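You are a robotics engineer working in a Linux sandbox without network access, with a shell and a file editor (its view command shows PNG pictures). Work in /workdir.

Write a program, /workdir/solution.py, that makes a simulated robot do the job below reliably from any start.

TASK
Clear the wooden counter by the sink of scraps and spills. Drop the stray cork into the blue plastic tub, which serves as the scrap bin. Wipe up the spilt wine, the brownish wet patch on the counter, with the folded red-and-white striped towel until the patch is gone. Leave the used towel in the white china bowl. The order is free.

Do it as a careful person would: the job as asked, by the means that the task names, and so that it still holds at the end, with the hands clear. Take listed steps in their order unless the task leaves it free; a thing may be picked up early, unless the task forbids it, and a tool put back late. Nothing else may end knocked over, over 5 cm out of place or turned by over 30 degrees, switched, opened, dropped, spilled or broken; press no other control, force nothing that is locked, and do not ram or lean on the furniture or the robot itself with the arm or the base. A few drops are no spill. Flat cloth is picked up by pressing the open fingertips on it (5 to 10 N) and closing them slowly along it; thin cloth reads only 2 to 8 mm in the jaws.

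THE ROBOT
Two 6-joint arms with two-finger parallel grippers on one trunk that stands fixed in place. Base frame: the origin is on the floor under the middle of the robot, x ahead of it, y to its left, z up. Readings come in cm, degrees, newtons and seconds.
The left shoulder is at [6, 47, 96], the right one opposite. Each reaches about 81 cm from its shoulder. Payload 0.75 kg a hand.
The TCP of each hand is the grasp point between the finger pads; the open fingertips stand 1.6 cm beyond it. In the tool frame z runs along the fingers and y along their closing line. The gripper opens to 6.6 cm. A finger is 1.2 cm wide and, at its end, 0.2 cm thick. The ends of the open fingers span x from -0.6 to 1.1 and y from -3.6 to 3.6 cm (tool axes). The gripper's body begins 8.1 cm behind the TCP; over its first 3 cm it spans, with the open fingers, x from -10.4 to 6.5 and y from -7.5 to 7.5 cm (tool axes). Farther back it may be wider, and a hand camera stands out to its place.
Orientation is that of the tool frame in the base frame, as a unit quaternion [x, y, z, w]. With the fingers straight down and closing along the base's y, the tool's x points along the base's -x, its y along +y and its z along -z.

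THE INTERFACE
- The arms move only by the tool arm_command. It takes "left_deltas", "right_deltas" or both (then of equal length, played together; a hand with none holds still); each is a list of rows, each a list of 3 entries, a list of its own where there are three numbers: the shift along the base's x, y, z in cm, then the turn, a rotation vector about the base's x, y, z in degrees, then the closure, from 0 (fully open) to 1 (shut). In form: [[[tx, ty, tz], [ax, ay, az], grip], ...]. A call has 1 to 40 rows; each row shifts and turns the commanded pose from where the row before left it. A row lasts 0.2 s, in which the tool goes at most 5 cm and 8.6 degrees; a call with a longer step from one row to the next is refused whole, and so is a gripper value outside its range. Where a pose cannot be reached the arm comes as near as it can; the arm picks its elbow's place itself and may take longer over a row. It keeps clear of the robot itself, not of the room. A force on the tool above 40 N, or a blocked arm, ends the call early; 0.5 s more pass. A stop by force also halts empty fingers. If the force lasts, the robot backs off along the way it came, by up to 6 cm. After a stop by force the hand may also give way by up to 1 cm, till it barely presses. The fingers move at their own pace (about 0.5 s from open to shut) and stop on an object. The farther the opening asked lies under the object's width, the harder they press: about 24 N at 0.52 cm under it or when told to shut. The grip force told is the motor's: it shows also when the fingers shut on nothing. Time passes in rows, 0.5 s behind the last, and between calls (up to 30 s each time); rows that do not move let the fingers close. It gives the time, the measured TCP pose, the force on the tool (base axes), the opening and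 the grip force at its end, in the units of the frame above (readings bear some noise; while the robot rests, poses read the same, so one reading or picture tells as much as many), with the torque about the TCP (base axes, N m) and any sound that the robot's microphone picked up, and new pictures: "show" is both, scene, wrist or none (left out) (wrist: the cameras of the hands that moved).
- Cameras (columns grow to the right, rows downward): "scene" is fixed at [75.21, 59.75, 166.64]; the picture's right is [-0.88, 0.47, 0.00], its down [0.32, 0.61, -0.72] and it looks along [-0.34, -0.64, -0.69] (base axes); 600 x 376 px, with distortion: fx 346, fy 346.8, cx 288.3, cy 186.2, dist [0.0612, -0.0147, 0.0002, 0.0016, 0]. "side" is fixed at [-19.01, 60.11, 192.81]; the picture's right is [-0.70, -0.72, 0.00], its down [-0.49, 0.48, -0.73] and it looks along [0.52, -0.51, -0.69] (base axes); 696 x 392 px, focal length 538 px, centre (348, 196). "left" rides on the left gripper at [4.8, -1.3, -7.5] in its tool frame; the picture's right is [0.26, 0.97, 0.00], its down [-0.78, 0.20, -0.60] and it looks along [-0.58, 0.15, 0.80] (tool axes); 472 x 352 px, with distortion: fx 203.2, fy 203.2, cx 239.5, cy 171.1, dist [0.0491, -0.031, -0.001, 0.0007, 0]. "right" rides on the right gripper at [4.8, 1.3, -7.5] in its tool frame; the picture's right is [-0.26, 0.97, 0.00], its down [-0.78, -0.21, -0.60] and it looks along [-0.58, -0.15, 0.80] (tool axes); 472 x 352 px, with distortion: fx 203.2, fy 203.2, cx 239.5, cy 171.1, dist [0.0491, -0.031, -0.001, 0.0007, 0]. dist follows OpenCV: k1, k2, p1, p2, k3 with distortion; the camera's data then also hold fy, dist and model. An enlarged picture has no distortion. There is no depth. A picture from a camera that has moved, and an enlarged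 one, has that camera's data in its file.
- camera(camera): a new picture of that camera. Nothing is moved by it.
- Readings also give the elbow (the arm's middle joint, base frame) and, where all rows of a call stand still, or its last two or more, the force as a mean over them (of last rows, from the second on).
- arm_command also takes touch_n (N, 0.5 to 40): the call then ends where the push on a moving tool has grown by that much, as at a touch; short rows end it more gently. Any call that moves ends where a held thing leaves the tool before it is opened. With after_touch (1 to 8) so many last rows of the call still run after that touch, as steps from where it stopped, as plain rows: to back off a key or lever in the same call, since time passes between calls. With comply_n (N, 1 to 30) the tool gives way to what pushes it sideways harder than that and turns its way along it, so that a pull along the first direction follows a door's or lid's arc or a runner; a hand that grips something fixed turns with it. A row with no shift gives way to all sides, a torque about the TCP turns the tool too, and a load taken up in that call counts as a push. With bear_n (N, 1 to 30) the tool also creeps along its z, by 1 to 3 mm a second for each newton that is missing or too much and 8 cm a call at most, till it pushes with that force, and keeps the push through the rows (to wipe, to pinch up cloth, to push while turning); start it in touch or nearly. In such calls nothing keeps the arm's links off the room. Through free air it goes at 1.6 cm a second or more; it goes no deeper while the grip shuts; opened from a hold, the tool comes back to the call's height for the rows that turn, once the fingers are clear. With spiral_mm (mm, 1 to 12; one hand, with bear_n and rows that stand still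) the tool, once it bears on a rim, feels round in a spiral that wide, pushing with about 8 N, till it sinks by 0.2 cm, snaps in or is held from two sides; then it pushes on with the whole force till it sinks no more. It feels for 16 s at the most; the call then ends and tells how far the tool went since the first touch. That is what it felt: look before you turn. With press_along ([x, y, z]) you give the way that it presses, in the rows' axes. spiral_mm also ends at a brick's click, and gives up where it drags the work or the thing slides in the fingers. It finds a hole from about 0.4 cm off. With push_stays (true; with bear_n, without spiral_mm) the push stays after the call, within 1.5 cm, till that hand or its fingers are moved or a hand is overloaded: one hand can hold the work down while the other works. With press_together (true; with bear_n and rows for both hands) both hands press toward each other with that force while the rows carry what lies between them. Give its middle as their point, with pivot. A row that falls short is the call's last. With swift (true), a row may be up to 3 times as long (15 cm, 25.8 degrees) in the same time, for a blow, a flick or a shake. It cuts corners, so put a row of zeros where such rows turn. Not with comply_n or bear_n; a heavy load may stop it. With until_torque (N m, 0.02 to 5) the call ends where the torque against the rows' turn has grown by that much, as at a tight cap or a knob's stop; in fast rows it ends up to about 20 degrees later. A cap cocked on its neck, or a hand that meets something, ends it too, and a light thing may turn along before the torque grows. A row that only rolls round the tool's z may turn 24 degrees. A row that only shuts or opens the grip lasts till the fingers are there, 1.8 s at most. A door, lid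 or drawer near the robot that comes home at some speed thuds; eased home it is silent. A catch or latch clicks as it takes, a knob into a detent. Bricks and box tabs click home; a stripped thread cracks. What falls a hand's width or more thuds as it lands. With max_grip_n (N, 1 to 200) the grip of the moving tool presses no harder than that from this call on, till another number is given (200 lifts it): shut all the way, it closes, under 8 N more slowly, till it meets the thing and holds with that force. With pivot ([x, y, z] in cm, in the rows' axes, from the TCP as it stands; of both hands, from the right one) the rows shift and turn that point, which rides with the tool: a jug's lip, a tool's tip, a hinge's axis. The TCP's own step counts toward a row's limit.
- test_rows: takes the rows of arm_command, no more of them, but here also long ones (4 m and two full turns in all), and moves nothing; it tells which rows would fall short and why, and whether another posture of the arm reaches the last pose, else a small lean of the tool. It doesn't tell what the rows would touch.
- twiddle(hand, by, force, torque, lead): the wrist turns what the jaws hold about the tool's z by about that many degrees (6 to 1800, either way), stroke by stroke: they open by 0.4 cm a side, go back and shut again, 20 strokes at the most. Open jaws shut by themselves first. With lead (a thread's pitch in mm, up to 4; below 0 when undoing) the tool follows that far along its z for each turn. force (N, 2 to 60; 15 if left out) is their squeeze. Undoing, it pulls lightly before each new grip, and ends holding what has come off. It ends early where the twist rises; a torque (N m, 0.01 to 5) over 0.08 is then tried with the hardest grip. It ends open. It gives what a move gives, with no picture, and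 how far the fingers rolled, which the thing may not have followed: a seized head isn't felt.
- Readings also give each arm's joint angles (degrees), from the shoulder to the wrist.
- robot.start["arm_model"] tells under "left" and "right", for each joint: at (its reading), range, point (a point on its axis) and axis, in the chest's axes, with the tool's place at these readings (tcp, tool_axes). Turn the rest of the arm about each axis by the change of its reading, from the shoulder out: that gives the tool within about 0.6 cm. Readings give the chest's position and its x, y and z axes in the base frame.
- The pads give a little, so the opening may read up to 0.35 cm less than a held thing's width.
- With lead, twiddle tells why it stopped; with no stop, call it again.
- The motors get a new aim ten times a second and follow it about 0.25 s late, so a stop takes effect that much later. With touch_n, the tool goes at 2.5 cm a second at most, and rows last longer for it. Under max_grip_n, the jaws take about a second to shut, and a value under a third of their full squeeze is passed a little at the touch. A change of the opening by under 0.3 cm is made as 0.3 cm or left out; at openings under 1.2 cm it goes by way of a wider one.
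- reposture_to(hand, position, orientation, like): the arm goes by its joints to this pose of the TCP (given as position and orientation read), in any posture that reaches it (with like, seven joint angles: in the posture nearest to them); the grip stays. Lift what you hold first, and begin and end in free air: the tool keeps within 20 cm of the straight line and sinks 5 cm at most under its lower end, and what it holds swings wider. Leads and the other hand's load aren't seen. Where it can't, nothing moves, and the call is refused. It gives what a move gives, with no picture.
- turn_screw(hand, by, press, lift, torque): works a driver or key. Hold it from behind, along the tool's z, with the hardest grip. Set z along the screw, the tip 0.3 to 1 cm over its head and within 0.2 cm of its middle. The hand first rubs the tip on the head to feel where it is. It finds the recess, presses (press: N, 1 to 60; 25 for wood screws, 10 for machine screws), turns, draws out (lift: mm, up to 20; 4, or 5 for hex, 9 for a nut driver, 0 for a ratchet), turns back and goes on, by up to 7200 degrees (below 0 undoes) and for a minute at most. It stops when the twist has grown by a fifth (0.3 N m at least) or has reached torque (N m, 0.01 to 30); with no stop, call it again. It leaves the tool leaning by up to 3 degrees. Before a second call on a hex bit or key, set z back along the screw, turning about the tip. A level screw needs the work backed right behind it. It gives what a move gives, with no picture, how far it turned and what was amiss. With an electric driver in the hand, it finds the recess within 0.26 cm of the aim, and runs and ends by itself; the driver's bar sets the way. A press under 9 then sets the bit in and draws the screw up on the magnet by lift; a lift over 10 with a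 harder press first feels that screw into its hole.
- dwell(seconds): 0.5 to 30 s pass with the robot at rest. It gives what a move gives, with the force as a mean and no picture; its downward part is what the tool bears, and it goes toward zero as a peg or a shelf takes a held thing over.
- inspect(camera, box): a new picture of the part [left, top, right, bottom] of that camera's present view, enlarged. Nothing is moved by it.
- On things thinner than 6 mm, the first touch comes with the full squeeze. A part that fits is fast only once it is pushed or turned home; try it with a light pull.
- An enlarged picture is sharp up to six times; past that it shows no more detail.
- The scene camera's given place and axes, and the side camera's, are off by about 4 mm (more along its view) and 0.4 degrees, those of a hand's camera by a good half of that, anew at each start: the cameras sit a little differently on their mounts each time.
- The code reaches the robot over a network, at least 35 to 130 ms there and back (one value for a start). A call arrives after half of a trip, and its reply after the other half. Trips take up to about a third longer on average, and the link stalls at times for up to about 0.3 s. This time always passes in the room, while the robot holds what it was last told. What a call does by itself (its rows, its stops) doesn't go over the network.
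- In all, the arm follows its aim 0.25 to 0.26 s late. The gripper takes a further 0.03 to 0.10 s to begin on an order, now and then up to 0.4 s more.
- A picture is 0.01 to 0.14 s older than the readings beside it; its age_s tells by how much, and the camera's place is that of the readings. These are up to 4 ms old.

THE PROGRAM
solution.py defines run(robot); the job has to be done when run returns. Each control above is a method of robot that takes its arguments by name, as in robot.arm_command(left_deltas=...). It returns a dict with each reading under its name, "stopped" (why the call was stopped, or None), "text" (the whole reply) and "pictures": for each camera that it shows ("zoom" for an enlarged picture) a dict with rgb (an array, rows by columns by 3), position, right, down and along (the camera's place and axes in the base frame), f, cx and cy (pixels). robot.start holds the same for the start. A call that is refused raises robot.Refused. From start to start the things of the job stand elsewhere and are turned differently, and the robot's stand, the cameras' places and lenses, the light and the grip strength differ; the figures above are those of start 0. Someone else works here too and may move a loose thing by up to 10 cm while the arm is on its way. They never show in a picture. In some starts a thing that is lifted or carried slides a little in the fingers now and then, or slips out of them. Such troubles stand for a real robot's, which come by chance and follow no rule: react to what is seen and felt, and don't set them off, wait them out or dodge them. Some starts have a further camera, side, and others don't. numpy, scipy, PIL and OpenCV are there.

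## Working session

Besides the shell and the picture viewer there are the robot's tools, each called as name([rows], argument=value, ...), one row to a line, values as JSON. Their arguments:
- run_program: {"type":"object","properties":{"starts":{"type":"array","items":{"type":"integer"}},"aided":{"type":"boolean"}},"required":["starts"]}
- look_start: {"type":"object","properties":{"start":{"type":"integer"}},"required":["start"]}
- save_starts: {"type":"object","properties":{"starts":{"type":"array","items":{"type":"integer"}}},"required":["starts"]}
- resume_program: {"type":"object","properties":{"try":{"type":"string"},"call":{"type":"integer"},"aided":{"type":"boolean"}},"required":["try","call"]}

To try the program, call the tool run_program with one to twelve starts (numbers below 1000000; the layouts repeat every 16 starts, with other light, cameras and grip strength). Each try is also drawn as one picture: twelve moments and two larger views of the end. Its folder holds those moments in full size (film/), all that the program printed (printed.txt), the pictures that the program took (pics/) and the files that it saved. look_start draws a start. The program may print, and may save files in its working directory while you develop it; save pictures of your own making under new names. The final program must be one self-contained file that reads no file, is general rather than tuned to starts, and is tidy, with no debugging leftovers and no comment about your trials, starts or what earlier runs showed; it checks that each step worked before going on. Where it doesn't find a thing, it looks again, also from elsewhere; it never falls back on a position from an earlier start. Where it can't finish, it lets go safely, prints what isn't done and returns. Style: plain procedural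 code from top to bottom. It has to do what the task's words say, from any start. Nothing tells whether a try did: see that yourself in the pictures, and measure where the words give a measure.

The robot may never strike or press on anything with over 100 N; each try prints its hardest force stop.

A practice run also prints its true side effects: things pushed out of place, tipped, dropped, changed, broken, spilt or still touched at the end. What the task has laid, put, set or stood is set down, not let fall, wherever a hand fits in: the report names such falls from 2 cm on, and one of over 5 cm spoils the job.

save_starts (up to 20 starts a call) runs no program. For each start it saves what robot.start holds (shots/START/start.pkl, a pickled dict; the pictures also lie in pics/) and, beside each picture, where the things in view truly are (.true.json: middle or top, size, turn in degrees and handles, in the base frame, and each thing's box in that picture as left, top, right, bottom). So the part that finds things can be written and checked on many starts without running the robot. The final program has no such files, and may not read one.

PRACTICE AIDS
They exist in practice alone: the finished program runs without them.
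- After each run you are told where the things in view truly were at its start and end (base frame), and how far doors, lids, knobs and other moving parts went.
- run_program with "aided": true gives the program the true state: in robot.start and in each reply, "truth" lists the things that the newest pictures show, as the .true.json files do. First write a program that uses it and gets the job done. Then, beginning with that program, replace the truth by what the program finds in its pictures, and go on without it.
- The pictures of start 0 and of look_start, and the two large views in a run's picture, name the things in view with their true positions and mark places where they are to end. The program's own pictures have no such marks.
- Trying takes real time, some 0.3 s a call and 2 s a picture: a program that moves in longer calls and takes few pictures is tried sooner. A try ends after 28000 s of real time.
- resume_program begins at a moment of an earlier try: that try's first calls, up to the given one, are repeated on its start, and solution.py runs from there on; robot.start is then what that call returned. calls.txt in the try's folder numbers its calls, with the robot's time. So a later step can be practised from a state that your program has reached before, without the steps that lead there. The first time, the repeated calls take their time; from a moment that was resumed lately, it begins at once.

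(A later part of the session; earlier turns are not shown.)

```bash
cd /workdir && cat dev/act.py | head -420
```

```text
# ---------------------------------------------------------------- moving

def place_of(hand):
    return np.array(now[hand + "_position"], float)


def turn_of(hand):
    return Rotation.from_quat(now[hand + "_orientation"])


def outward(hand, place):
    """The level unit vector from the hand's shoulder to a place."""
    way = np.array([place[0], place[1], SHOULDER[hand][2]]) - SHOULDER[hand]
    return way / np.linalg.norm(way)


def reaching(hand, place, least=0.0, roll=0.0):
    """Fingers down, but leaning outward by at least so much, and enough to keep the elbow bent."""
    way = outward(hand, place)
    for lean in range(int(least), 71):
        fingers = way * np.sin(np.radians(lean)) - UP * np.cos(np.radians(lean))
        if np.linalg.norm(place - 20 * fingers - SHOULDER[hand]) <= 53:
            break
    heading = np.degrees(np.arctan2(way[1], way[0]))
    return (Rotation.from_euler("ZY", [heading, -lean], degrees=True) * DOWN
            * Rotation.from_euler("z", roll, degrees=True))


def send(robot, hand, steps, **options):
    """Play (shift, turn) steps with the hand's present closure; False where the robot stopped them."""
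    rows = [[[float(v) for v in shift], [float(v) for v in turn], closure[hand]] for shift, turn in steps]
    for first in range(0, len(rows), 40):
        now.update(robot.arm_command(**{hand + "_deltas": rows[first:first + 40]}, **options))
        if now["stopped"]:
            log("STOP", hand, now["t"], place_of(hand), now["stopped"][:150])  #DBG
            return False
    return True


def holds(hand):
    return closure[hand] == 1.0 and now[hand + "_width"] > 0.6


def rest(count):
    return [(np.zeros(3), np.zeros(3))] * count


def steps_to(hand, place, turn, stride):
    shift = np.asarray(place, float) - place_of(hand)
    spin = (turn * turn_of(hand).inv()).as_rotvec(degrees=True)
    count = int(max(np.linalg.norm(shift) / stride, np.linalg.norm(spin) / 8)) + 1
    return [(shift / count, spin / count)] * count


def move(robot, hand, place, turn=None, stride=3.0, within=None):
    """Go straight to a pose. The soft joints leave the hand off it, so with `within` the rest is made up as read."""
    turn = turn or turn_of(hand)
    steps = steps_to(hand, place, turn, stride)
    if within is None:
        return send(robot, hand, steps)
    if not send(robot, hand, steps[:max(1, len(steps) * 3 // 4)]):
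        return False
    for _ in range(4):
        if np.linalg.norm(place - place_of(hand)) <= within:
            break
        if not send(robot, hand, steps_to(hand, place, turn, min(stride, 1.5))):
            return False
    return True


def rise(robot, hand, z):
    if place_of(hand)[2] < z - 1:
        move(robot, hand, [*place_of(hand)[:2], z], stride=2.0, within=1.5)


def grip(robot, hand, *closures):
    """Go through these closures; gives the opening."""
    rows = [[[0, 0, 0], [0, 0, 0], value] for value in closures]
    closure[hand] = closures[-1]
    now.update(robot.arm_command(**{hand + "_deltas": rows}))
    return now[hand + "_width"]


def touch(robot, hand, way=-UP, force=3, rows=10):
    """Creep along a way until the hand bears on something lightly, and stays there."""
    for _ in range(8):
        before = place_of(hand)
        if not send(robot, hand, rest(rows), bear_n=force, press_along=[float(v) for v in way]):
            return False
        log("touch", hand, place_of(hand), now[hand + "_ft_force"])  #DBG
        if (place_of(hand) - before) @ way < 0.15 and np.dot(now[hand + "_ft_force"], way) < 0:
            return True
        rows = 6
    return False


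def travel(robot, hand, place, turn, within=None):
    """Move in free air; a long roll of the wrist goes by way of its middle, as the joint cannot turn full circle."""
    rolls = [(reaching(hand, p).inv() * t).as_euler("xyz", degrees=True)[2]
             for p, t in ((place_of(hand), turn_of(hand)), (place, turn))]
    rolls = [roll + 360 if roll < -150 else roll for roll in rolls]
    if abs(rolls[0] - rolls[1]) > 100:
        middle = (place_of(hand) + place) / 2
        middle[2] = max(place_of(hand)[2], place[2])
        move(robot, hand, middle, reaching(hand, middle, 10, np.mean(rolls)), 4.0)
    return move(robot, hand, place, turn, 4.0, within) or move(robot, hand, place, turn, 1.5, within)


def park(robot, hand):
    """Take the hand up and back over the robot's own stand, out of the cameras' way."""
    if np.linalg.norm(place_of(hand) - PARK[hand]) > 5:
        rise(robot, hand, TOP + 19)
        travel(robot, hand, PARK[hand], reaching(hand, PARK[hand]))


def withdraw(robot, hand):
    """Set down what the hand still holds, open it, back it out from beside the counter and park it."""
    if holds(hand):
        if place_of(hand)[0] > FRONT:
            touch(robot, hand)
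        grip(robot, hand, 0.5, 0.0, 0.0)
    if place_of(hand)[2] < TOP + 2 and place_of(hand)[0] < FRONT + 1:
        move(robot, hand, np.array([FRONT - 10, *place_of(hand)[1:]]), stride=1.5)
    park(robot, hand)


# ---------------------------------------------------------------- looking

def wrist(robot, hand):
    return robot.camera(camera=hand)["pictures"][hand]


def enlarged(robot, camera, area, height=4.0):
    """An enlarged picture of an area of the counter from a fixed camera, or None where it is out of view."""
    pic = robot.start["pictures"][camera]
    corners = project(pic, [[x, y, z] for x in area[:2] for y in area[2:] for z in (TOP, TOP + height)])
    low, high = (np.clip(c, 0, pic["rgb"].shape[1::-1]).astype(int) for c in (corners.min(0), corners.max(0) + 1))
    if (high - low).min() < 20:
        return None
    return robot.inspect(camera=camera, box=[int(v) for v in (*low, *high)])["pictures"]["zoom"]


def fixed_cameras(robot):
    return [name for name in ("scene", "side") if name in robot.start["pictures"]]


def glance(robot, finder, area, height=4.0):
    """What the finder makes of the area in the first fixed camera that shows it."""
    for camera in fixed_cameras(robot):
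        pic = enlarged(robot, camera, area, height)
        found = None if pic is None else finder(pic, area)
        if found is not None:
            return found
    return None


def search(robot, finder, area, height=4.0):
    """Look for a thing with the fixed cameras, in its likely area first; then with each hand from over the counter."""
    for where in (area, COUNTER):
        found = glance(robot, finder, where, height)
        if found is not None:
            return found
    for hand, y in (("left", 28), ("left", 6), ("right", -8), ("right", -30)):
        spot = np.array([40.0, y, TOP + 27])
        travel(robot, hand, spot, reaching(hand, spot))
        found = finder(wrist(robot, hand), area)
        park(robot, hand)
        if found is not None:
            return found
    return None


# ---------------------------------------------------------------- the cork

def pick_cork(robot, cork):
    """Steer the left hand onto the cork by its own camera, and lift it; True where it holds it."""
    hand = "left"
    grip(robot, hand, 0.0)
    turn = reaching(hand, np.array([*cork, TOP + 2.5]), 22, CAMERA_OUT)
    travel(robot, hand, np.array([*cork, TOP + 16]), turn)
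    for height, reach in ((11.0, 12.0), (6.5, 5.0), (None, 4.0)):
        seen = find_cork(wrist(robot, hand), around(cork, reach), 0.15)
        if seen is None:
            return False
        cork = seen
        turn = reaching(hand, np.array([*cork, TOP + 2.5]), 22, CAMERA_OUT)
        log("aim", cork, place_of(hand))  #DBG
        if height:
            move(robot, hand, np.array([*cork, TOP + height]), turn, 2.0, 0.5)
    if not move(robot, hand, np.array([*cork, TOP + 3.6]), turn, 1.5, 0.4):
        return False
    touch(robot, hand, rows=6)
    wrist(robot, hand)  #DBG
    log("shut", grip(robot, hand, 0.2, 0.4, 0.55, 0.7, 1.0, 1.0), place_of(hand))  #DBG
    rise(robot, hand, TOP + 8)
    return holds(hand)


def cork_in_tub(pic, tub):
    """Whether a tan spot of about a cork's size lies within the blue of the tub."""
    r, g, b = cv2.split(cv2.GaussianBlur(pic["rgb"].astype(np.float32), (0, 0), 1.0))
    blue = is_blue(r, g, b).astype(np.uint8)
    if blue.sum() < 200:
        return False
    inside = cv2.fillConvexPoly(np.zeros_like(blue), cv2.convexHull(cv2.findNonZero(blue)), 1)
    tan = largest((cv2.erode(inside, disc(5)) > 0) & is_wood(r, g, b) & (r - b > 0.3 * r + 5))
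    scale = pic["f"] / np.linalg.norm(tub + 2 * UP - pic["position"])
    log("in tub", tan.sum() / scale ** 2)  #DBG
    return tan.sum() / scale ** 2 > 1.5


def over_tub(tub, back, height):
    """A pose of the left hand so far short of the tub's middle and so high over its rim."""
    place = tub - back * outward("left", tub) + (TUB[1][0] + height) * UP
    return place, reaching("left", place, 40, CAMERA_OUT)


def drop_cork(robot, tub):
    """Go to the tub, aim by the hand's camera, let the cork go just over the rim if it is held, and look in."""
    hand = "left"
    rise(robot, hand, TOP + 13)
    travel(robot, hand, *over_tub(tub, 12, 6), within=1.0)
    seen = find_tub(wrist(robot, hand), around(tub, 18), place_of(hand))
    log("tub", tub, seen, place_of(hand), now["left_width"])  #DBG
    if seen is None:
        return False
    tub = np.array([seen[0], seen[1], np.clip(seen[2], TOP - 0.5, TOP + 2)])
    if holds(hand):
        move(robot, hand, *over_tub(tub, 1.5, 5), 2.0, 1.0)
        move(robot, hand, *over_tub(tub, 1.0, 3.2), 1.0, 0.8)
        log("release", place_of(hand), now["left_width"])  #DBG
    grip(robot, hand, 0.4, 0.2, 0.0, 0.0)
    move(robot, hand, *over_tub(tub, 2.5, 6.5), 2.0, 1.5)
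    inside = cork_in_tub(wrist(robot, hand), tub)
    move(robot, hand, *over_tub(tub, 16, 10))
    return inside


def bin_cork(robot):
    """Put the cork into the tub; True once it has been seen there."""
    for _ in range(6):
        tub = search(robot, find_tub, BACK, 9)
        if tub is None:
            return False
        cork = search(robot, find_cork, SINK_SIDE)
        if cork is None or np.linalg.norm(cork - tub[:2]) < TUB[1][1] + 1:
            return drop_cork(robot, tub)
        if pick_cork(robot, cork) and drop_cork(robot, tub):
            return True
        withdraw(robot, "left")
    return False


# ---------------------------------------------------------------- sliding the towel

def on_tip(hand, spot, z):
    """The pose that has the fingertips at (x, y) and the TCP at the height z."""
    turn = reaching(hand, np.array([*spot, TOP + 3]), 25 if hand == "left" else 0)
    return np.array([*(spot - TIP * turn.apply(UP)[:2]), z]), turn


def has_moved(robot, towel):
    """Whether what shows of the towel lies outside the outline that it had."""
    seen = glance(robot, find_towel, around(towel["middle"], 22))
    if seen is None:
        return False
    beyond = [cv2.pointPolygonTest(towel["outline"], (float(x), float(y)), True) < -1.5 for x, y in seen["cells"][::20]]
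    return np.mean(beyond) > 0.1


def slide(robot, hand, towel, route):
    """Press the shut fingertips on the towel's middle and draw it along the route; False where that broke off."""
    closure[hand] = 1.0
    travel(robot, hand, *on_tip(hand, towel["middle"], TOP + 15))
    move(robot, hand, *on_tip(hand, towel["middle"], TOP + 5), 2.5, 0.6)
    going = touch(robot, hand, force=7, rows=6) and not has_moved(robot, towel)
    if going:
        start = place_of(hand)[:2] + TIP * turn_of(hand).apply(UP)[:2]
        route = np.array(route) + start - towel["middle"]
        for spot in [*route, route[-1]]:
            steps = steps_to(hand, *on_tip(hand, spot, place_of(hand)[2]), 0.45)
            going = going and send(robot, hand, steps, bear_n=7, press_along=[0, 0, -1])
            log("drag", spot, place_of(hand), now[hand + "_ft_force"], tw())  #DBG
    send(robot, hand, [(UP, np.zeros(3))] * 4)
    park(robot, hand)
    return going


def locate_towel(robot, bowl):
    """The towel on the counter. Its middle is where it gets pressed, so that is kept a hand's width from the bowl."""
    towel = search(robot, find_flat_towel, BOWL_SIDE) or search(robot, find_towel, COUNTER)
    if towel is not None and bowl is not None:
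        away = towel["middle"] - bowl
        towel["middle"] = bowl + away * max(1, (BOWL_RADIUS + 7) / np.linalg.norm(away))
    log("towel", towel and (towel["middle"], int(cv2.contourArea(towel["outline"]))), tw())  #DBG
    return towel


def lay_by(bowl):
    """A place near the counter's front where the towel lies clear of the bowl and both hands reach it."""
    return np.array([FRONT + 11.5, -4.0 if bowl is None else np.clip(bowl[1] + 22, -4, 8)])


# ---------------------------------------------------------------- the wine

def clear_of_tub(spot, towel, tub):
    """The spot, shifted until the towel would lie there without touching the tub."""
    spot = np.array(spot, float)
    while tub is not None and cv2.pointPolygonTest((towel["outline"] - towel["middle"] + spot).astype(np.float32),
                                                   (tub[0], tub[1]), True) > -TUB[1][1]:
        spot += 0.5 * (spot - tub[:2]) / np.linalg.norm(spot - tub[:2])
    return spot


def still_wet(robot, patch):
    """The cells of the patch that are as wet as before, or that the towel still hides."""
    middle, outline = patch["cells"].mean(0), cv2.convexHull(patch["cells"].astype(np.float32))
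    wet, xy = glance(robot, wetness, around(middle, 13))
    wet = xy[cv2.morphologyEx((wet > 0.45 * patch["level"]).astype(np.uint8), cv2.MORPH_OPEN, disc(2)) > 0]
    towel = glance(robot, find_towel, around(middle, 13))
    hidden = [] if towel is None else towel["cells"]
    return np.array([p for cells, depth in ((wet, -1.0), (hidden, 2.0)) for p in cells
                     if cv2.pointPolygonTest(outline, (p[0], p[1]), True) > depth])


def wipe_patch(robot):
    """Rub the towel round over the patch; True once the patch has been seen gone."""
    patch = search(robot, find_patch, SINK_SIDE)
    if patch is None:
        return False
    wet = patch["cells"]
    for _ in range(6):
        bowl = search(robot, find_bowl, BOWL_SIDE, 9)
        towel = locate_towel(robot, bowl)
        if towel is None:
            return False
        tub = search(robot, find_tub, BACK, 9)
        if np.linalg.norm(towel["middle"] - SHOULDER["left"][:2]) > 65:
            slide(robot, "right", towel, [lay_by(bowl) + [0, 2]])
            continue
        middle = (wet.min(0) + wet.max(0)) / 2
        turns = np.radians(np.arange(180, 630, 60))
        rub = [clear_of_tub(middle + 2.5 * np.array([np.cos(a), np.sin(a)]), towel, tub) for a in turns]
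        gate = [middle[0] - 9, middle[1] - 4]
        slide(robot, "left", towel, [gate, *rub, gate, lay_by(bowl)])
        wet = still_wet(robot, patch)
        log("wet left", len(wet) * 0.04)  #DBG
        if len(wet) == 0:
            return True
    return False


# ---------------------------------------------------------------- the towel into the bowl

def measure_margin(robot, towel):
    """Look down at the counter's front with the right hand, from two places if need be, for the towel's margin."""
    closure["right"] = 0.0
    for x, aside, height in ((6, 11, 20), (8, 16, 22)):
        spot = np.array([FRONT + x, towel["middle"][1] - aside, TOP + height])
        travel(robot, "right", spot, Rotation.from_euler("yx", [8, 32], degrees=True) * DOWN)
        margin = find_margin(wrist(robot, "right"), around(towel["middle"], 20))
        if margin is not None:
            return margin
    return None


def stand_out(robot, towel, margin):
    """Slide the towel until enough of it stands out over the counter's front; gives the y at which to take it.

    What stands out may droop, so it is reckoned by how far the towel's rear end has moved."""
    outline = towel["outline"] - towel["middle"]
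    depth, behind = np.ptp(outline[:, 0]), outline[:, 0].max()
    lead = outline[outline[:, 0] < outline[:, 0].min() + 1.0, 1]
    goal = towel["middle"][0] + behind - margin - min(3.6 + 0.17 * max(depth - TOWEL_SIDE, 0), depth / 3.5)
    for _ in range(5):
        rear = towel["outline"][:, 0].max()
        log("stand out", margin, rear, depth, goal, rear - goal, tw())  #DBG
        if abs(rear - goal) < 0.6:
            return towel["middle"][1] + np.clip(0, lead.min(), lead.max())
        towel["middle"][0] = rear - behind + 0.5
        if not slide(robot, "right", towel, [towel["middle"] + [0.92 * (goal - rear), 0]]):
            return None
        towel = glance(robot, find_towel, around(towel["middle"], 22))
        if towel is None:
            return None
    return None


def across_front(lean):
    """One finger over the other, leaning ahead by so much."""
    return Rotation.from_euler("zy", [90, -lean], degrees=True) * DOWN


def edge_pose(x, y, z):
    """The pose of the right hand that points across the counter's front with its fingertips at this place."""
    turn = across_front(65)
    return np.array([x, y, z]) - TIP * turn.apply(UP), turn


def tips(hand):
    return place_of(hand) + TIP * turn_of(hand).apply(UP)


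def take_towel(robot, y):
    """Feel for the towel's top and the counter's front, then take the overhanging part by its faces."""
    hand = "right"
    closure[hand] = 1.0
    travel(robot, hand, *edge_pose(FRONT + 2, y, TOP + 10))
    wrist(robot, hand)  #DBG
    move(robot, hand, *edge_pose(FRONT + 4, y, TOP + 4.2), 2.0, 0.6)
    if not touch(robot, hand):
        return False
    top = tips(hand)[2]
    move(robot, hand, *edge_pose(FRONT + 3, y, top + 4), 2.0, 1.0)
    move(robot, hand, *edge_pose(FRONT - 8, y - 12, top + 3))
    move(robot, hand, *edge_pose(FRONT - 3.5, y - 12, top - 3.8), 2.0, 0.6)
    if not touch(robot, hand, np.array([1.0, 0, 0]), 7, 12):
        return False
```

```bash
cd /workdir && sed -n 420,570p dev/act.py; cat dev/r5.py; cat dev/s.py; ls runs | tail -40
```

```text
        return False
    front = tips(hand)[0]
    log("felt", top, front)  #DBG
    move(robot, hand, *edge_pose(front - 8, y - 11, top - 3))
    closure[hand] = 0.0
    move(robot, hand, *edge_pose(front - 8, y, top - 2), 2.0, 0.5)
    wrist(robot, hand)  #DBG
    move(robot, hand, *edge_pose(front - 0.7, y, top - 2), 1.0, 0.4)
    wrist(robot, hand)  #DBG
    move(robot, hand, *edge_pose(front - 0.7, y, top - 0.7), 1.0, 0.4)
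    width = grip(robot, hand, 0.2, 0.4, 0.6, 0.8, 1.0, 1.0)
    log("grip", width, tips(hand), tw())  #DBG
    wrist(robot, hand)  #DBG
    move(robot, hand, *edge_pose(front + 3, y, top + 6), 1.5)
    return holds(hand)


def fetch_towel(robot, towel, bowl):
    """Take the towel from the counter's front, or bring it a step nearer to that; True where the hand holds it."""
    if np.linalg.norm(towel["middle"] - lay_by(bowl)) < 6:
        margin = measure_margin(robot, towel)
        if margin is not None and margin > -2.5:
            y = stand_out(robot, towel, margin)
            return y is not None and take_towel(robot, y)
    slide(robot, "right", towel, [lay_by(bowl)])
    return False


def locate_bowl(robot, before=None):
    """The bowl's middle. The towel or a hand may hide part of its rim, so a small difference from before is ignored."""
    if before is None:
        return search(robot, find_bowl, BOWL_SIDE, 9)
    bowl = glance(robot, find_bowl, around(before, 23), 9)
    return before if bowl is None or np.linalg.norm(bowl - before) < 3 else bowl


def look_into_bowl(robot, bowl):
    """The bowl's middle as the right hand sees it from above, and the towel's cells, reckoned from there."""
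    way = outward("right", bowl)
    spot = np.array([*bowl, TOP + 25]) - 9 * way + 2 * np.cross(UP, way)
    closure["right"] = 0.0
    rise(robot, "right", TOP + 19)
    travel(robot, "right", spot, reaching("right", spot))
    pic = wrist(robot, "right")
    seen = find_bowl(pic, around(bowl, 16))
    if seen is None or np.linalg.norm(seen - bowl) > 4:
        seen = bowl
    towel = find_towel(pic, around(bowl, 24), TOP + BOWL_HEIGHT)
    return seen, np.zeros((0, 2)) if towel is None else towel["cells"] - seen


def share_inside(cloth):
    return np.mean(np.linalg.norm(cloth, axis=1) < BOWL_RADIUS + 0.3) if len(cloth) else 0.0


def lay_in_bowl(robot, bowl, error):
    """Lift the towel till it hangs free, let its lower edge into the bowl and lay it back against the near side."""
    hand = "right"
    y = place_of(hand)[1]
    move(robot, hand, np.array([FRONT + 11, y, TOP + 16]), across_front(30), 2.0)
    place = np.array([FRONT + 13, (y + bowl[1]) / 2 + 6, TOP + 30])
    move(robot, hand, place, reaching(hand, place, 0, -90), 2.0)
    for out, height, lean in ((1.5, 30, 0), (1.5, 30, 0), (1.5, 23, 0), (-2, 20, 20), (-5, 16.5, 40), (-5.5, 13.5, 45)):
        if not holds(hand):
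            return
        if height == 30:
            bowl = locate_bowl(robot, bowl)
        place = np.array([*(bowl + error), TOP + height]) + out * outward(hand, bowl)
        if not move(robot, hand, place, reaching(hand, place, lean, -90), 2.0 if height == 30 else 1.2, 1.2):
            break
    log("release", place_of(hand), now["right_width"], tw())  #DBG
    enlarged(robot, "scene", around(bowl, 14), 12)  #DBG
    grip(robot, hand, 0.6, 0.45, 0.3, 0.3)
    move(robot, hand, place_of(hand) + 4 * UP - 5 * turn_of(hand).apply(UP), stride=1.5)


def tuck_in(robot, bowl, cloth):
    """Stroke what hangs out back over the rim with the shut fingers, and press the towel down in the bowl."""
    hand = "right"
    closure[hand] = 1.0
    side = np.array([*cloth.mean(0), 0])
    side /= np.linalg.norm(side)
    inner, outer = np.percentile(cloth @ side[:2], [3, 98])
    route = [(np.clip(inner + 3, 1.5, 5), 15)]
    if share_inside(cloth) < TUCKED:
        route = [(min(outer + 3, 19 - 6 * max(side[0], 0)), 9), (12, 11.5), (9, 12.3), (route[0][0], 12.3)]
    route = [np.array([*bowl, TOP + height]) + out * side for out, height in route]
    travel(robot, hand, np.array([*route[0][:2], TOP + 20]), reaching(hand, route[0]))
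    for place in route:
        if not move(robot, hand, place, reaching(hand, place), 1.2, 0.6):
            return
        log("tuck", place_of(hand), tw())  #DBG
    for _ in range(5):
        before = place_of(hand)[2]
        send(robot, hand, rest(6), bear_n=8, press_along=[0, 0, -1])
        if place_of(hand)[2] > before - 0.25 or place_of(hand)[2] < TOP + 7.5:
            break
    log("tuck", place_of(hand), tw())  #DBG
    if inner > -1:
        send(robot, hand, [(-0.5 * side, np.zeros(3))] * 10, bear_n=5, press_along=[0, 0, -1])
        log("tuck", place_of(hand), tw())  #DBG


def stow_towel(robot):
    """Lay the towel in the bowl and tuck it in; True once it has been seen to lie inside."""
    bowl, tucks = None, 0
    for _ in range(14):
        bowl = locate_bowl(robot, bowl)
        if bowl is None:
            return False
        seen, cloth = look_into_bowl(robot, bowl)
        log("bowl", bowl, seen, round(share_inside(cloth), 2), tw(), [(t["centre"], t["yaw"]) for t in now.get("truth", []) if "bowl" in t["name"]])  #DBG
        if share_inside(cloth) < 0.2:
            park(robot, "right")
            towel, tucks = locate_towel(robot, bowl), 0
            if towel is None:
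                return False
            if fetch_towel(robot, towel, bowl):
                lay_in_bowl(robot, bowl, 0.8 * (seen - bowl))
        elif tucks == 3 or (tucks and share_inside(cloth) >= TUCKED):
            return share_inside(cloth) >= 0.7
        else:
            tuck_in(robot, bowl, cloth)
            tucks += 1
        withdraw(robot, "right")
    return False


# ---------------------------------------------------------------- the job

def run(robot):
    now.update(robot.start)
    jobs = ((bin_cork, "the cork is not in the tub"), (wipe_patch, "the wine is not wiped up"),
            (stow_towel, "the towel is not in the bowl"))
    for hand in PARK:
        park(robot, hand)
    for job, missing in jobs:
        try:
            done = job(robot)
        except robot.Refused as refusal:
            print("Refused:", refusal)
            done = False
        if not done:
            print("Not done:", missing)
        for hand in PARK:
            withdraw(robot, hand)
        log("job", job.__name__, done)  #DBG
    for camera in fixed_cameras(robot): enlarged(robot, camera, (28, 80, -48, 36))  #DBG


def run(robot):
    now.update(robot.start)
    robot.start["pictures"] = robot.camera(camera="scene")["pictures"]
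    log("job", "stow", stow_towel(robot))
    withdraw(robot, "right")
import re,glob,sys
for f in sorted(glob.glob(f'/workdir/runs/{sys.argv[1]}_start*/log.txt'),key=lambda f:int(re.search(r'start(\d+)',f).group(1))):
    o=re.search(r'start(\d+)',f).group(1)+':'
    for l in open(f):
        w=l.split()[1:]
        if not w: continue
        if w[0]=='shut': o+=f' C{w[1]}'
        elif w[:2]==['in','tub']: o+=f' tub{float(w[2]):.1f}'
        elif w[:2]==['wet','left']: o+=f' wet{float(w[2]):.0f}'
        elif w[:2]==['stand','out']: o+=f' so{float(w[6]):.1f}'
        elif w[0]=='grip': o+=f' G{w[1]}'
        elif w[0]=='bowl': o+=' in'+re.search(r'\] (\d\.\d+) ',l).group(1)
        elif w[0]=='STOP': o+=' STOP'+re.search(r'(\d+ N|blocked|left the tool|$)',l).group(1)
        elif w[0]=='job': o+=' |' if w[2]=='True' else ' FAIL|'
        elif w[0] in('moved','lost'): o+=' '+w[0].upper()
    print(o)
022_start14
022_start2
022_start23
022_start26
022_start4
022_start5
022_start7
022_start9
023_start32
023_start33
023_start35
023_start38
023_start40
023_start42
023_start47
023_start49
023_start51
023_start54
023_start56
023_start62
024_start1003
024_start16
024_start2
024_start22
024_start32
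024_start35
024_start40
024_start42
025_start0
025_start1
025_start10
025_start12
025_start15
025_start2
025_start3
025_start30
025_start4
025_start6
025_start8
025_start9
```

```bash
cd /workdir && cat dev/see.py dev/act.py dev/r5.py > solution.py && python3 -c "import ast;ast.parse(open('solution.py').read())" && for s in 2 1 4; do echo == $s; sed -n 62,76p runs/025_start$s/calls.txt | cut -c1-170; done
```

```text
== 2
62 82.0 s arm_command
63 83.1 s arm_command
64 84.3 s arm_command
65 85.3 s arm_command
66 85.3 s inspect
67 87.6 s arm_command
68 89.4 s arm_command
69 91.9 s arm_command
70 92.0 s inspect
71 93.3 s arm_command
72 94.3 s arm_command
73 96.7 s arm_command
74 96.8 s camera
75 98.7 s arm_command
76 100.5 s arm_command
== 1
62 82.1 s arm_command
63 83.3 s arm_command
64 84.2 s arm_command
65 85.3 s arm_command
66 86.2 s arm_command
67 86.3 s inspect
68 88.9 s arm_command
69 90.7 s arm_command
70 92.6 s arm_command
71 92.7 s inspect
72 93.7 s arm_command
73 94.6 s arm_command
74 97.0 s arm_command
75 97.0 s camera
76 98.2 s arm_command
== 4
62 87.0 s arm_command
63 88.2 s arm_command
64 89.2 s arm_command
65 90.2 s arm_command
66 90.3 s inspect
67 91.9 s arm_command
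68 93.7 s arm_command
69 95.7 s arm_command
70 95.8 s inspect
71 96.8 s arm_command
72 97.8 s arm_command
73 100.4 s arm_command
74 100.5 s camera
75 102.0 s arm_command
76 104.0 s arm_command
```

resume_program(try="025_start2", call=70, aided=true)

```text
start 2: the program ran to its end; ended at 186 s after 70 calls; force stops 0; side effects: clean towel was laid on the spill, not wiped over it; picture: runs/026_start2/film.png
truly, at the start (base frame, cm): cork middle [48.6, 29.1, 91.3], turned 110.0 degrees; food tub middle [74.4, 20.4, 94.0], turned 1.0 degrees; folded tea towel middle [37.1, 0.9, 90.8], turned -90.0 degrees; china bowl middle [42.5, -25.0, 94.3], turned -90.0 degrees; bagged parcel middle [63.9, -38.3, 98.0], turned -90.0 degrees
truly, at the end (base frame, cm): cork middle [48.6, 29.1, 91.3], turned 110.0 degrees; food tub middle [74.4, 20.4, 94.0], turned 1.0 degrees; folded tea towel middle [47.6, -22.4, 97.6], turned -68.0 degrees; china bowl middle [42.1, -25.1, 94.3], turned -90.0 degrees
```

resume_program(try="025_start1", call=71, aided=true)

```text
start 1: the program ran to its end; ended at 159 s after 51 calls; force stops 0; side effects: clean towel was laid on the spill, not wiped over it; picture: runs/027_start1/film.png
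truly, at the start (base frame, cm): cork middle [43.0, 13.6, 91.3], turned 167.0 degrees; food tub middle [73.5, 24.6, 94.0], turned 67.0 degrees; folded tea towel middle [38.6, -4.9, 90.8], turned -36.0 degrees; china bowl middle [40.0, -28.4, 94.3], turned -90.0 degrees; bagged parcel middle [61.4, -41.7, 98.0], turned -90.0 degrees
truly, at the end (base frame, cm): cork middle [43.0, 13.6, 91.3], turned 167.0 degrees; food tub middle [73.5, 24.6, 94.0], turned 67.0 degrees; folded tea towel middle [42.6, -29.1, 95.9], turned -18.0 degrees; china bowl middle [41.4, -28.8, 94.3], turned -88.0 degrees
```

resume_program(try="025_start4", call=70, aided=true)

```text
start 4: the program ran to its end; ended at 135 s after 29 calls; force stops 0; side effects: clean towel was laid on the spill, not wiped over it; picture: runs/028_start4/film.png
truly, at the start (base frame, cm): cork middle [40.5, 18.3, 91.3], turned 179.0 degrees; food tub middle [70.6, 11.2, 94.0], turned 149.0 degrees; folded tea towel middle [39.3, -7.7, 90.8], turned -95.0 degrees; china bowl middle [41.2, -35.0, 94.3], turned -90.0 degrees
truly, at the end (base frame, cm): cork middle [40.5, 18.3, 91.3], turned 179.0 degrees; food tub middle [70.6, 11.2, 94.0], turned 149.0 degrees; folded tea towel middle [45.9, -36.4, 96.9], turned -153.0 degrees; china bowl middle [42.3, -35.8, 94.3], turned -109.0 degrees
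```

View /workdir/runs/026_start2/film.png

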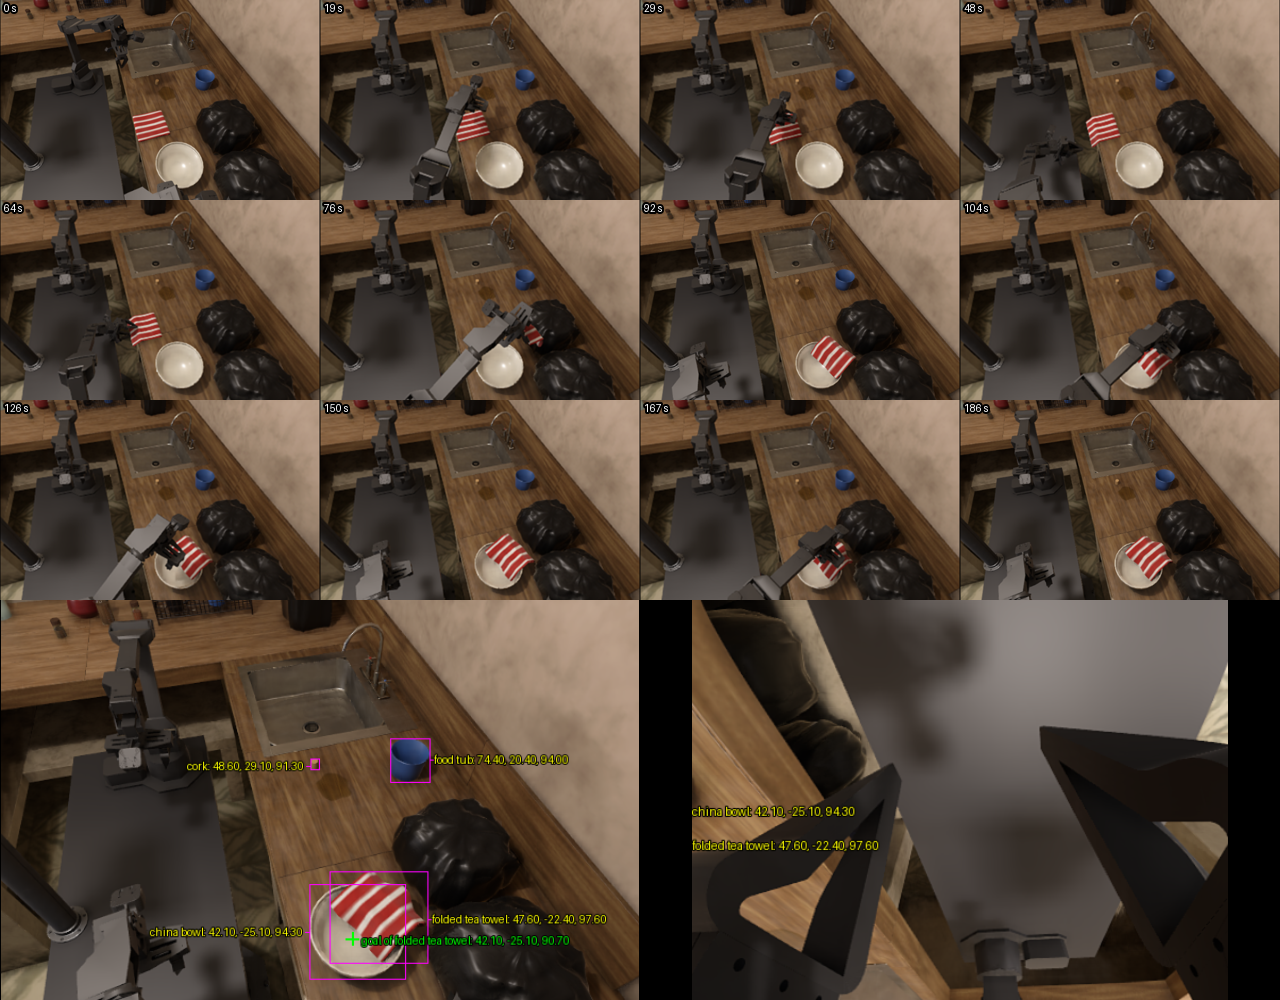

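```bash
cd /workdir && for r in 026_start2 027_start1 028_start4; do echo == $r; cut -c1-220 runs/$r/log.txt; cat runs/$r/printed.txt; done
```

```text
== 026_start2
  96.9 bowl [ 42. -26.] [ 42.5 -24.5] 0.65 [([50.2, -22.3, 97.3], -61.0, [92.9, 101.7])] [([42.5, -25.0, 94.3], -90.0)]
 101.5 tuck [ 54.8 -22.4  99.5] [([48.2, -22.4, 96.9], -67.0, [91.0, 102.7])]
 103.4 tuck [ 53.5 -22.6 101.2] [([48.7, -22.3, 97.3], -68.0, [92.8, 101.9])]
 105.4 tuck [ 50.6 -23.4 102.4] [([48.7, -22.3, 97.3], -68.0, [92.8, 101.9])]
 107.8 tuck [ 44.9 -25.1 102.5] [([48.7, -22.3, 97.3], -68.0, [92.8, 101.9])]
 113.2 tuck [ 44.5 -25.1  97.5] [([48.5, -22.2, 97.7], -68.0, [93.7, 101.6])]
 115.8 tuck [ 39.7 -26.7  93.9] [([48.2, -22.2, 97.5], -68.0, [93.4, 101.7])]
 125.7 bowl [ 42. -26.] [ 42.  -24.5] 0.7 [([48.1, -22.2, 97.5], -68.0, [93.3, 101.7])] [([42.1, -25.1, 94.3], -90.0)]
 130.3 tuck [ 54.6 -21.3  99. ] [([48.1, -22.2, 97.4], -68.0, [93.1, 101.7])]
 132.1 tuck [ 53.1 -21.5 101.7] [([48.1, -22.2, 97.4], -68.0, [93.1, 101.7])]
 133.8 tuck [ 50.4 -22.7 102. ] [([47.7, -22.5, 97.5], -69.0, [93.3, 101.7])]
 136.3 tuck [ 44.6 -24.8 102.6] [([47.7, -22.5, 97.5], -69.0, [93.3, 101.7])]
 141.6 tuck [ 44.2 -24.9  97.5] [([47.9, -22.4, 97.4], -69.0, [92.8, 101.9])]
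 144.2 tuck [ 39.6 -26.8  93.9] [([47.9, -22.4, 97.4], -69.0, [93.0, 101.9])]
 154.4 bowl [ 42. -26.] [ 41.8 -24.5] 0.66 [([47.9, -22.4, 97.4], -69.0, [93.0, 101.9])] [([42.1, -25.1, 94.3], -90.0)]
 159.1 tuck [ 54.3 -20.4  99. ] [([48.3, -22.2, 97.7], -68.0, [93.5, 102.0])]
 161.1 tuck [ 52.8 -20.9 101.2] [([48.2, -22.2, 97.8], -67.0, [93.8, 101.8])]
 163.0 tuck [ 50.5 -22.1 102.7] [([47.6, -22.4, 97.6], -68.0, [93.4, 101.8])]
 165.6 tuck [ 43.8 -25.  102.5] [([47.6, -22.4, 97.6], -68.0, [93.4, 101.8])]
 170.9 tuck [ 43.5 -25.2  97.4] [([47.6, -22.4, 97.6], -68.0, [93.4, 101.8])]
 173.5 tuck [ 38.9 -27.3  93.8] [([47.6, -22.4, 97.6], -68.0, [93.4, 101.8])]
 183.5 bowl [ 42. -26.] [ 41.8 -24.5] 0.69 [([47.6, -22.4, 97.6], -68.0, [93.4, 101.8])] [([42.1, -25.1, 94.3], -90.0)]
 183.5 job stow False
== 027_start1
  97.2 bowl [ 41.  -27.8] [ 42.  -29.5] 0.46 [([33.5, -27.3, 96.6], 7.0, [91.7, 101.5])] [([40.2, -28.2, 94.3], -88.0)]
 101.6 tuck [ 23.9 -25.5  99.4] [([33.5, -27.3, 96.6], 7.0, [91.7, 101.5])]
 103.9 tuck [ 29.2 -26.  101.6] [([33.5, -27.3, 96.6], 7.0, [91.7, 101.5])]
 105.6 tuck [ 32.  -26.7 102.3] [([33.5, -27.3, 96.6], 7.0, [91.7, 101.5])]
 107.5 tuck [ 36.1 -27.  102.3] [([33.5, -27.3, 96.6], 7.0, [91.7, 101.5])]
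 112.8 tuck [ 36.6 -26.9  97.1] [([33.0, -27.2, 96.5], 22.0, [89.7, 103.3])]
 115.4 tuck [ 40.9 -27.8  94.4] [([33.4, -27.5, 96.3], 10.0, [89.7, 103.0])]
 125.8 bowl [ 41.  -27.8] [ 41.  -29.8] 0.54 [([33.4, -27.5, 96.3], 10.0, [89.7, 103.0])] [([40.2, -28.2, 94.3], -87.0)]
 130.9 tuck [ 25.2 -24.5  99. ] [([33.4, -27.5, 96.3], 10.0, [89.7, 103.0])]
 133.1 tuck [ 29.3 -25.2 101.4] [([36.6, -27.1, 97.3], 13.0, [89.2, 105.5])]
 134.8 tuck [ 32.2 -25.8 102.3] [([37.9, -27.0, 97.4], 15.0, [89.2, 105.6])]
 136.7 tuck [ 36.  -26.7 102.1] [([37.6, -26.3, 96.4], 19.0, [89.2, 103.6])]
 143.7 tuck [ 36.4 -26.6  97.3] [([39.1, -29.2, 95.7], -11.0, [89.7, 101.7])]
 146.3 tuck [ 40.6 -27.3  95. ] [([42.7, -28.9, 95.7], -17.0, [89.6, 101.7])]
 156.3 bowl [ 41.  -27.8] [ 41.8 -30.2] 1.0 [([42.6, -29.1, 95.9], -18.0, [90.0, 101.8])] [([41.4, -28.8, 94.3], -88.0)]
 156.3 job stow True
== 028_start4
 100.7 bowl [ 41.  -33.2] [ 42.8 -36. ] 0.32 [([33.5, -33.5, 99.1], -83.0, [91.0, 107.1])] [([40.7, -35.3, 94.3], -100.0)]
 106.5 tuck [ 23.3 -26.1  99. ] [([33.5, -33.5, 99.1], -83.0, [91.0, 107.1])]
 109.3 tuck [ 29.9 -28.7 101.4] [([34.5, -33.9, 96.6], -111.0, [88.8, 104.3])]
 111.1 tuck [ 32.6 -29.8 102.3] [([36.6, -34.7, 97.8], -114.0, [90.3, 105.3])]
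 113.1 tuck [ 36.3 -31.4 102.2] [([39.4, -35.3, 98.0], -115.0, [90.4, 105.7])]
 118.5 tuck [ 36.7 -31.4  97. ] [([43.4, -35.3, 96.8], -128.0, [89.0, 104.6])]
 121.1 tuck [ 40.6 -32.9  95.2] [([45.8, -36.3, 96.8], -151.0, [89.2, 104.5])]
 132.0 bowl [ 41.  -33.2] [ 43.  -35.5] 0.86 [([45.9, -36.4, 96.9], -153.0, [89.2, 104.6])] [([42.3, -35.8, 94.3], -109.0)]
 132.0 job stow True
```

```bash
cd /workdir && cat dev/see.py dev/act.py > solution.py && python3 -c "import ast;ast.parse(open('solution.py').read())"
```

```text
(no output)
```

run_program(starts=[10,2000,2001,2002,2003,2004,2005,2006,2007,2008,2009,2010])

```text
start 10: the program ran to its end; ended at 219 s after 158 calls; force stops 0; side effects: none; picture: runs/029_start10/film.png
truly, at the start (base frame, cm): cork middle [55.9, 23.9, 91.3], turned -88.0 degrees; food tub middle [67.7, 8.6, 94.0], turned -154.0 degrees; folded tea towel middle [39.7, -6.3, 90.8], turned -57.0 degrees; china bowl middle [40.0, -32.9, 94.3], turned -90.0 degrees
truly, at the end (base frame, cm): cork middle [67.3, 9.1, 91.6], turned -127.0 degrees; food tub middle [67.7, 8.6, 94.0], turned -154.0 degrees; folded tea towel middle [42.5, -34.4, 97.0], turned 117.0 degrees; china bowl middle [43.1, -35.2, 94.3], turned -81.0 degrees
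truly, parts that move: cold tap turns from 0 (shut) to 90 (open) degrees: 0 at the start, 0 to 0 on the way, 0 at the end

start 2000: the program ran to its end; ended at 224 s after 157 calls; force stops 0; side effects: none; picture: runs/029_start2000/film.png
truly, at the start (base frame, cm): cork middle [55.1, 32.9, 91.3], turned -58.0 degrees; food tub middle [74.5, 21.7, 94.0], turned -111.0 degrees; folded tea towel middle [40.7, 1.2, 90.8], turned -33.0 degrees; china bowl middle [43.7, -25.0, 94.3], turned -90.0 degrees; bagged parcel middle [65.1, -38.3, 98.0], turned -90.0 degrees
truly, at the end (base frame, cm): cork middle [73.1, 22.1, 91.6], turned -120.0 degrees; food tub middle [74.5, 21.7, 94.0], turned -111.0 degrees; folded tea towel middle [41.3, -25.2, 95.6], turned 9.0 degrees; china bowl middle [43.7, -25.0, 94.3], turned -90.0 degrees
truly, parts that move: cold tap turns from 0 (shut) to 90 (open) degrees: 0 at the start, 0 to 0 on the way, 0 at the end

start 2001: the program ran to its end; ended at 258 s after 186 calls; force stops 0; side effects: none; picture: runs/029_start2001/film.png
truly, at the start (base frame, cm): cork middle [43.0, 13.6, 91.3], turned 167.0 degrees; food tub middle [73.5, 24.6, 94.0], turned 67.0 degrees; folded tea towel middle [38.6, -4.9, 90.8], turned -36.0 degrees; china bowl middle [40.0, -28.4, 94.3], turned -90.0 degrees
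truly, at the end (base frame, cm): cork middle [73.4, 24.8, 92.2], turned -138.0 degrees; food tub middle [73.5, 24.6, 94.0], turned 67.0 degrees; folded tea towel middle [38.4, -27.4, 96.4], turned 29.0 degrees; china bowl middle [39.5, -28.2, 94.3], turned -92.0 degrees
truly, parts that move: cold tap turns from 0 (shut) to 90 (open) degrees: 0 at the start, 0 to 0 on the way, 0 at the end

start 2002: the program ran to its end; ended at 254 s after 175 calls; force stops 0; side effects: none; picture: runs/029_start2002/film.png
truly, at the start (base frame, cm): cork middle [48.6, 29.1, 91.3], turned 110.0 degrees; food tub middle [74.4, 20.4, 94.0], turned 1.0 degrees; folded tea towel middle [37.1, 0.9, 90.8], turned -90.0 degrees; china bowl middle [42.5, -25.0, 94.3], turned -90.0 degrees; bagged parcel middle [63.9, -38.3, 98.0], turned -90.0 degrees
truly, at the end (base frame, cm): cork middle [73.1, 20.6, 91.6], turned 61.0 degrees; food tub middle [74.4, 20.4, 94.0], turned 1.0 degrees; folded tea towel middle [41.6, -23.9, 95.8], turned -40.0 degrees; china bowl middle [42.5, -25.0, 94.3], turned -90.0 degrees
truly, parts that move: cold tap turns from 0 (shut) to 90 (open) degrees: 0 at the start, 0 to 0 on the way, 0 at the end

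start 2003: the program ran to its end; ended at 255 s after 172 calls; force stops 0; side effects: none; picture: runs/029_start2003/film.png
truly, at the start (base frame, cm): cork middle [41.6, 13.6, 91.3], turned -131.0 degrees; food tub middle [69.5, 15.7, 94.0], turned -16.0 degrees; folded tea towel middle [43.1, -8.5, 90.8], turned 93.0 degrees; china bowl middle [40.0, -36.8, 94.3], turned -90.0 degrees
truly, at the end (base frame, cm): cork middle [68.5, 16.2, 91.6], turned -120.0 degrees; food tub middle [69.5, 15.7, 94.0], turned -16.0 degrees; folded tea towel middle [39.1, -35.9, 95.0], turned 140.0 degrees; china bowl middle [39.8, -36.9, 94.3], turned -89.0 degrees
truly, parts that move: cold tap turns from 0 (shut) to 90 (open) degrees: 0 at the start, 0 to 0 on the way, 0 at the end

start 2004: the program ran to its end; ended at 249 s after 172 calls; force stops 0; side effects: none; picture: runs/029_start2004/film.png
truly, at the start (base frame, cm): cork middle [40.5, 18.3, 91.3], turned 179.0 degrees; food tub middle [70.6, 11.2, 94.0], turned 149.0 degrees; folded tea towel middle [39.3, -7.7, 90.8], turned -95.0 degrees; china bowl middle [41.2, -35.0, 94.3], turned -90.0 degrees
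truly, at the end (base frame, cm): cork middle [69.2, 11.5, 91.6], turned -117.0 degrees; food tub middle [70.6, 11.2, 94.0], turned 150.0 degrees; folded tea towel middle [41.8, -34.5, 96.9], turned -94.0 degrees; china bowl middle [43.7, -35.1, 94.3], turned -88.0 degrees
truly, parts that move: cold tap turns from 0 (shut) to 90 (open) degrees: 0 at the start, 0 to 0 on the way, 0 at the end

start 2005: the program ran to its end; ended at 286 s after 203 calls; force stops 0; side effects: none; picture: runs/029_start2005/film.png
truly, at the start (base frame, cm): cork middle [44.7, 7.8, 91.3], turned 88.0 degrees; food tub middle [65.7, 14.1, 94.0], turned 107.0 degrees; folded tea towel middle [42.3, -14.1, 90.8], turned 89.0 degrees; china bowl middle [40.0, -37.0, 94.3], turned -90.0 degrees; bagged parcel middle [68.3, -24.4, 98.0], turned -90.0 degrees
truly, at the end (base frame, cm): cork middle [67.2, 12.2, 91.7], turned 115.0 degrees; food tub middle [65.7, 14.1, 94.0], turned 107.0 degrees; folded tea towel middle [38.5, -36.1, 94.7], turned 126.0 degrees; china bowl middle [40.1, -36.4, 94.3], turned -96.0 degrees
truly, parts that move: cold tap turns from 0 (shut) to 90 (open) degrees: 0 at the start, 0 to 0 on the way, 0 at the end

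start 2006: the program ran to its end; ended at 281 s after 198 calls; force stops 0; side effects: none; picture: runs/029_start2006/film.png
truly, at the start (base frame, cm): cork middle [41.0, 24.3, 91.3], turned -104.0 degrees; food tub middle [68.9, 12.3, 94.0], turned -137.0 degrees; folded tea towel middle [44.5, -7.2, 90.8], turned 123.0 degrees; china bowl middle [42.0, -30.0, 94.3], turned -90.0 degrees; bagged parcel middle [63.4, -43.3, 98.0], turned -90.0 degrees
truly, at the end (base frame, cm): cork middle [67.0, 12.7, 91.6], turned -124.0 degrees; food tub middle [68.9, 12.3, 94.0], turned -137.0 degrees; folded tea towel middle [41.4, -27.8, 96.6], turned 115.0 degrees; china bowl middle [42.0, -30.0, 94.3], turned -89.0 degrees

start 2007: the program ran to its end; ended at 236 s after 174 calls; force stops 0; side effects: none; picture: runs/029_start2007/film.png
truly, at the start (base frame, cm): cork middle [36.1, 20.1, 91.3], turned -48.0 degrees; food tub middle [69.8, 15.5, 94.0], turned 75.0 degrees; folded tea towel middle [38.5, -13.1, 90.8], turned 65.0 degrees; china bowl middle [40.0, -35.8, 94.3], turned -90.0 degrees
truly, at the end (base frame, cm): cork middle [67.7, 16.2, 91.6], turned -173.0 degrees; food tub middle [69.8, 15.5, 94.0], turned 75.0 degrees; folded tea towel middle [38.7, -36.3, 95.3], turned 108.0 degrees; china bowl middle [40.0, -35.8, 94.3], turned -89.0 degrees
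truly, parts that move: cold tap turns from 0 (shut) to 90 (open) degrees: 0 at the start, 0 to 0 on the way, 0 at the end

start 2008: the program ran to its end; ended at 261 s after 179 calls; force stops 0; side effects: none; picture: runs/029_start2008/film.png
truly, at the start (base frame, cm): cork middle [38.3, 23.4, 91.3], turned 162.0 degrees; food tub middle [74.7, 18.6, 94.0], turned 133.0 degrees; folded tea towel middle [41.0, -12.2, 90.8], turned 79.0 degrees; china bowl middle [39.1, -35.0, 94.3], turned -90.0 degrees
truly, at the end (base frame, cm): cork middle [72.9, 18.2, 91.6], turned -103.0 degrees; food tub middle [74.7, 18.6, 94.0], turned 133.0 degrees; folded tea towel middle [40.9, -35.3, 96.0], turned 97.0 degrees; china bowl middle [40.0, -34.5, 94.3], turned -100.0 degrees
truly, parts that move: cold tap turns from 0 (shut) to 90 (open) degrees: 0 at the start, 0 to 0 on the way, 0 at the end; hot tap turns from 0 (shut) to 90 (open) degrees: 0 at the start, 0 to 0 on the way, 0 at the end

start 2009: the program ran to its end; ended at 244 s after 172 calls; force stops 0; side effects: none; picture: runs/029_start2009/film.png
truly, at the start (base frame, cm): cork middle [51.3, 18.2, 91.3], turned 65.0 degrees; food tub middle [66.2, 20.3, 94.0], turned -26.0 degrees; folded tea towel middle [40.2, -14.4, 90.8], turned 90.0 degrees; china bowl middle [40.0, -38.5, 94.3], turned -90.0 degrees
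truly, at the end (base frame, cm): cork middle [68.1, 18.9, 91.6], turned 56.0 degrees; food tub middle [66.2, 20.3, 94.0], turned -26.0 degrees; folded tea towel middle [39.2, -39.3, 95.5], turned 101.0 degrees; china bowl middle [40.2, -38.5, 94.3], turned -90.0 degrees
truly, parts that move: cold tap turns from 0 (shut) to 90 (open) degrees: 0 at the start, 0 to 0 on the way, 0 at the end; hot tap turns from 0 (shut) to 90 (open) degrees: 0 at the start, 0 to 0 on the way, 0 at the end

start 2010: the program ran to its end; ended at 231 s after 162 calls; force stops 0; side effects: none; picture: runs/029_start2010/film.png
truly, at the start (base frame, cm): cork middle [55.9, 23.9, 91.3], turned -88.0 degrees; food tub middle [67.7, 8.6, 94.0], turned -154.0 degrees; folded tea towel middle [39.7, -6.3, 90.8], turned -57.0 degrees; china bowl middle [40.0, -32.9, 94.3], turned -90.0 degrees; bagged parcel middle [61.4, -46.2, 98.0], turned -90.0 degrees
truly, at the end (base frame, cm): cork middle [66.9, 9.2, 91.6], turned -127.0 degrees; food tub middle [67.7, 8.6, 94.0], turned -154.0 degrees; folded tea towel middle [41.1, -32.6, 95.7], turned -42.0 degrees; china bowl middle [39.9, -33.0, 94.3], turned -89.0 degrees
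truly, parts that move: cold tap turns from 0 (shut) to 90 (open) degrees: 0 at the start, 0 to 0 on the way, 0 at the end
```

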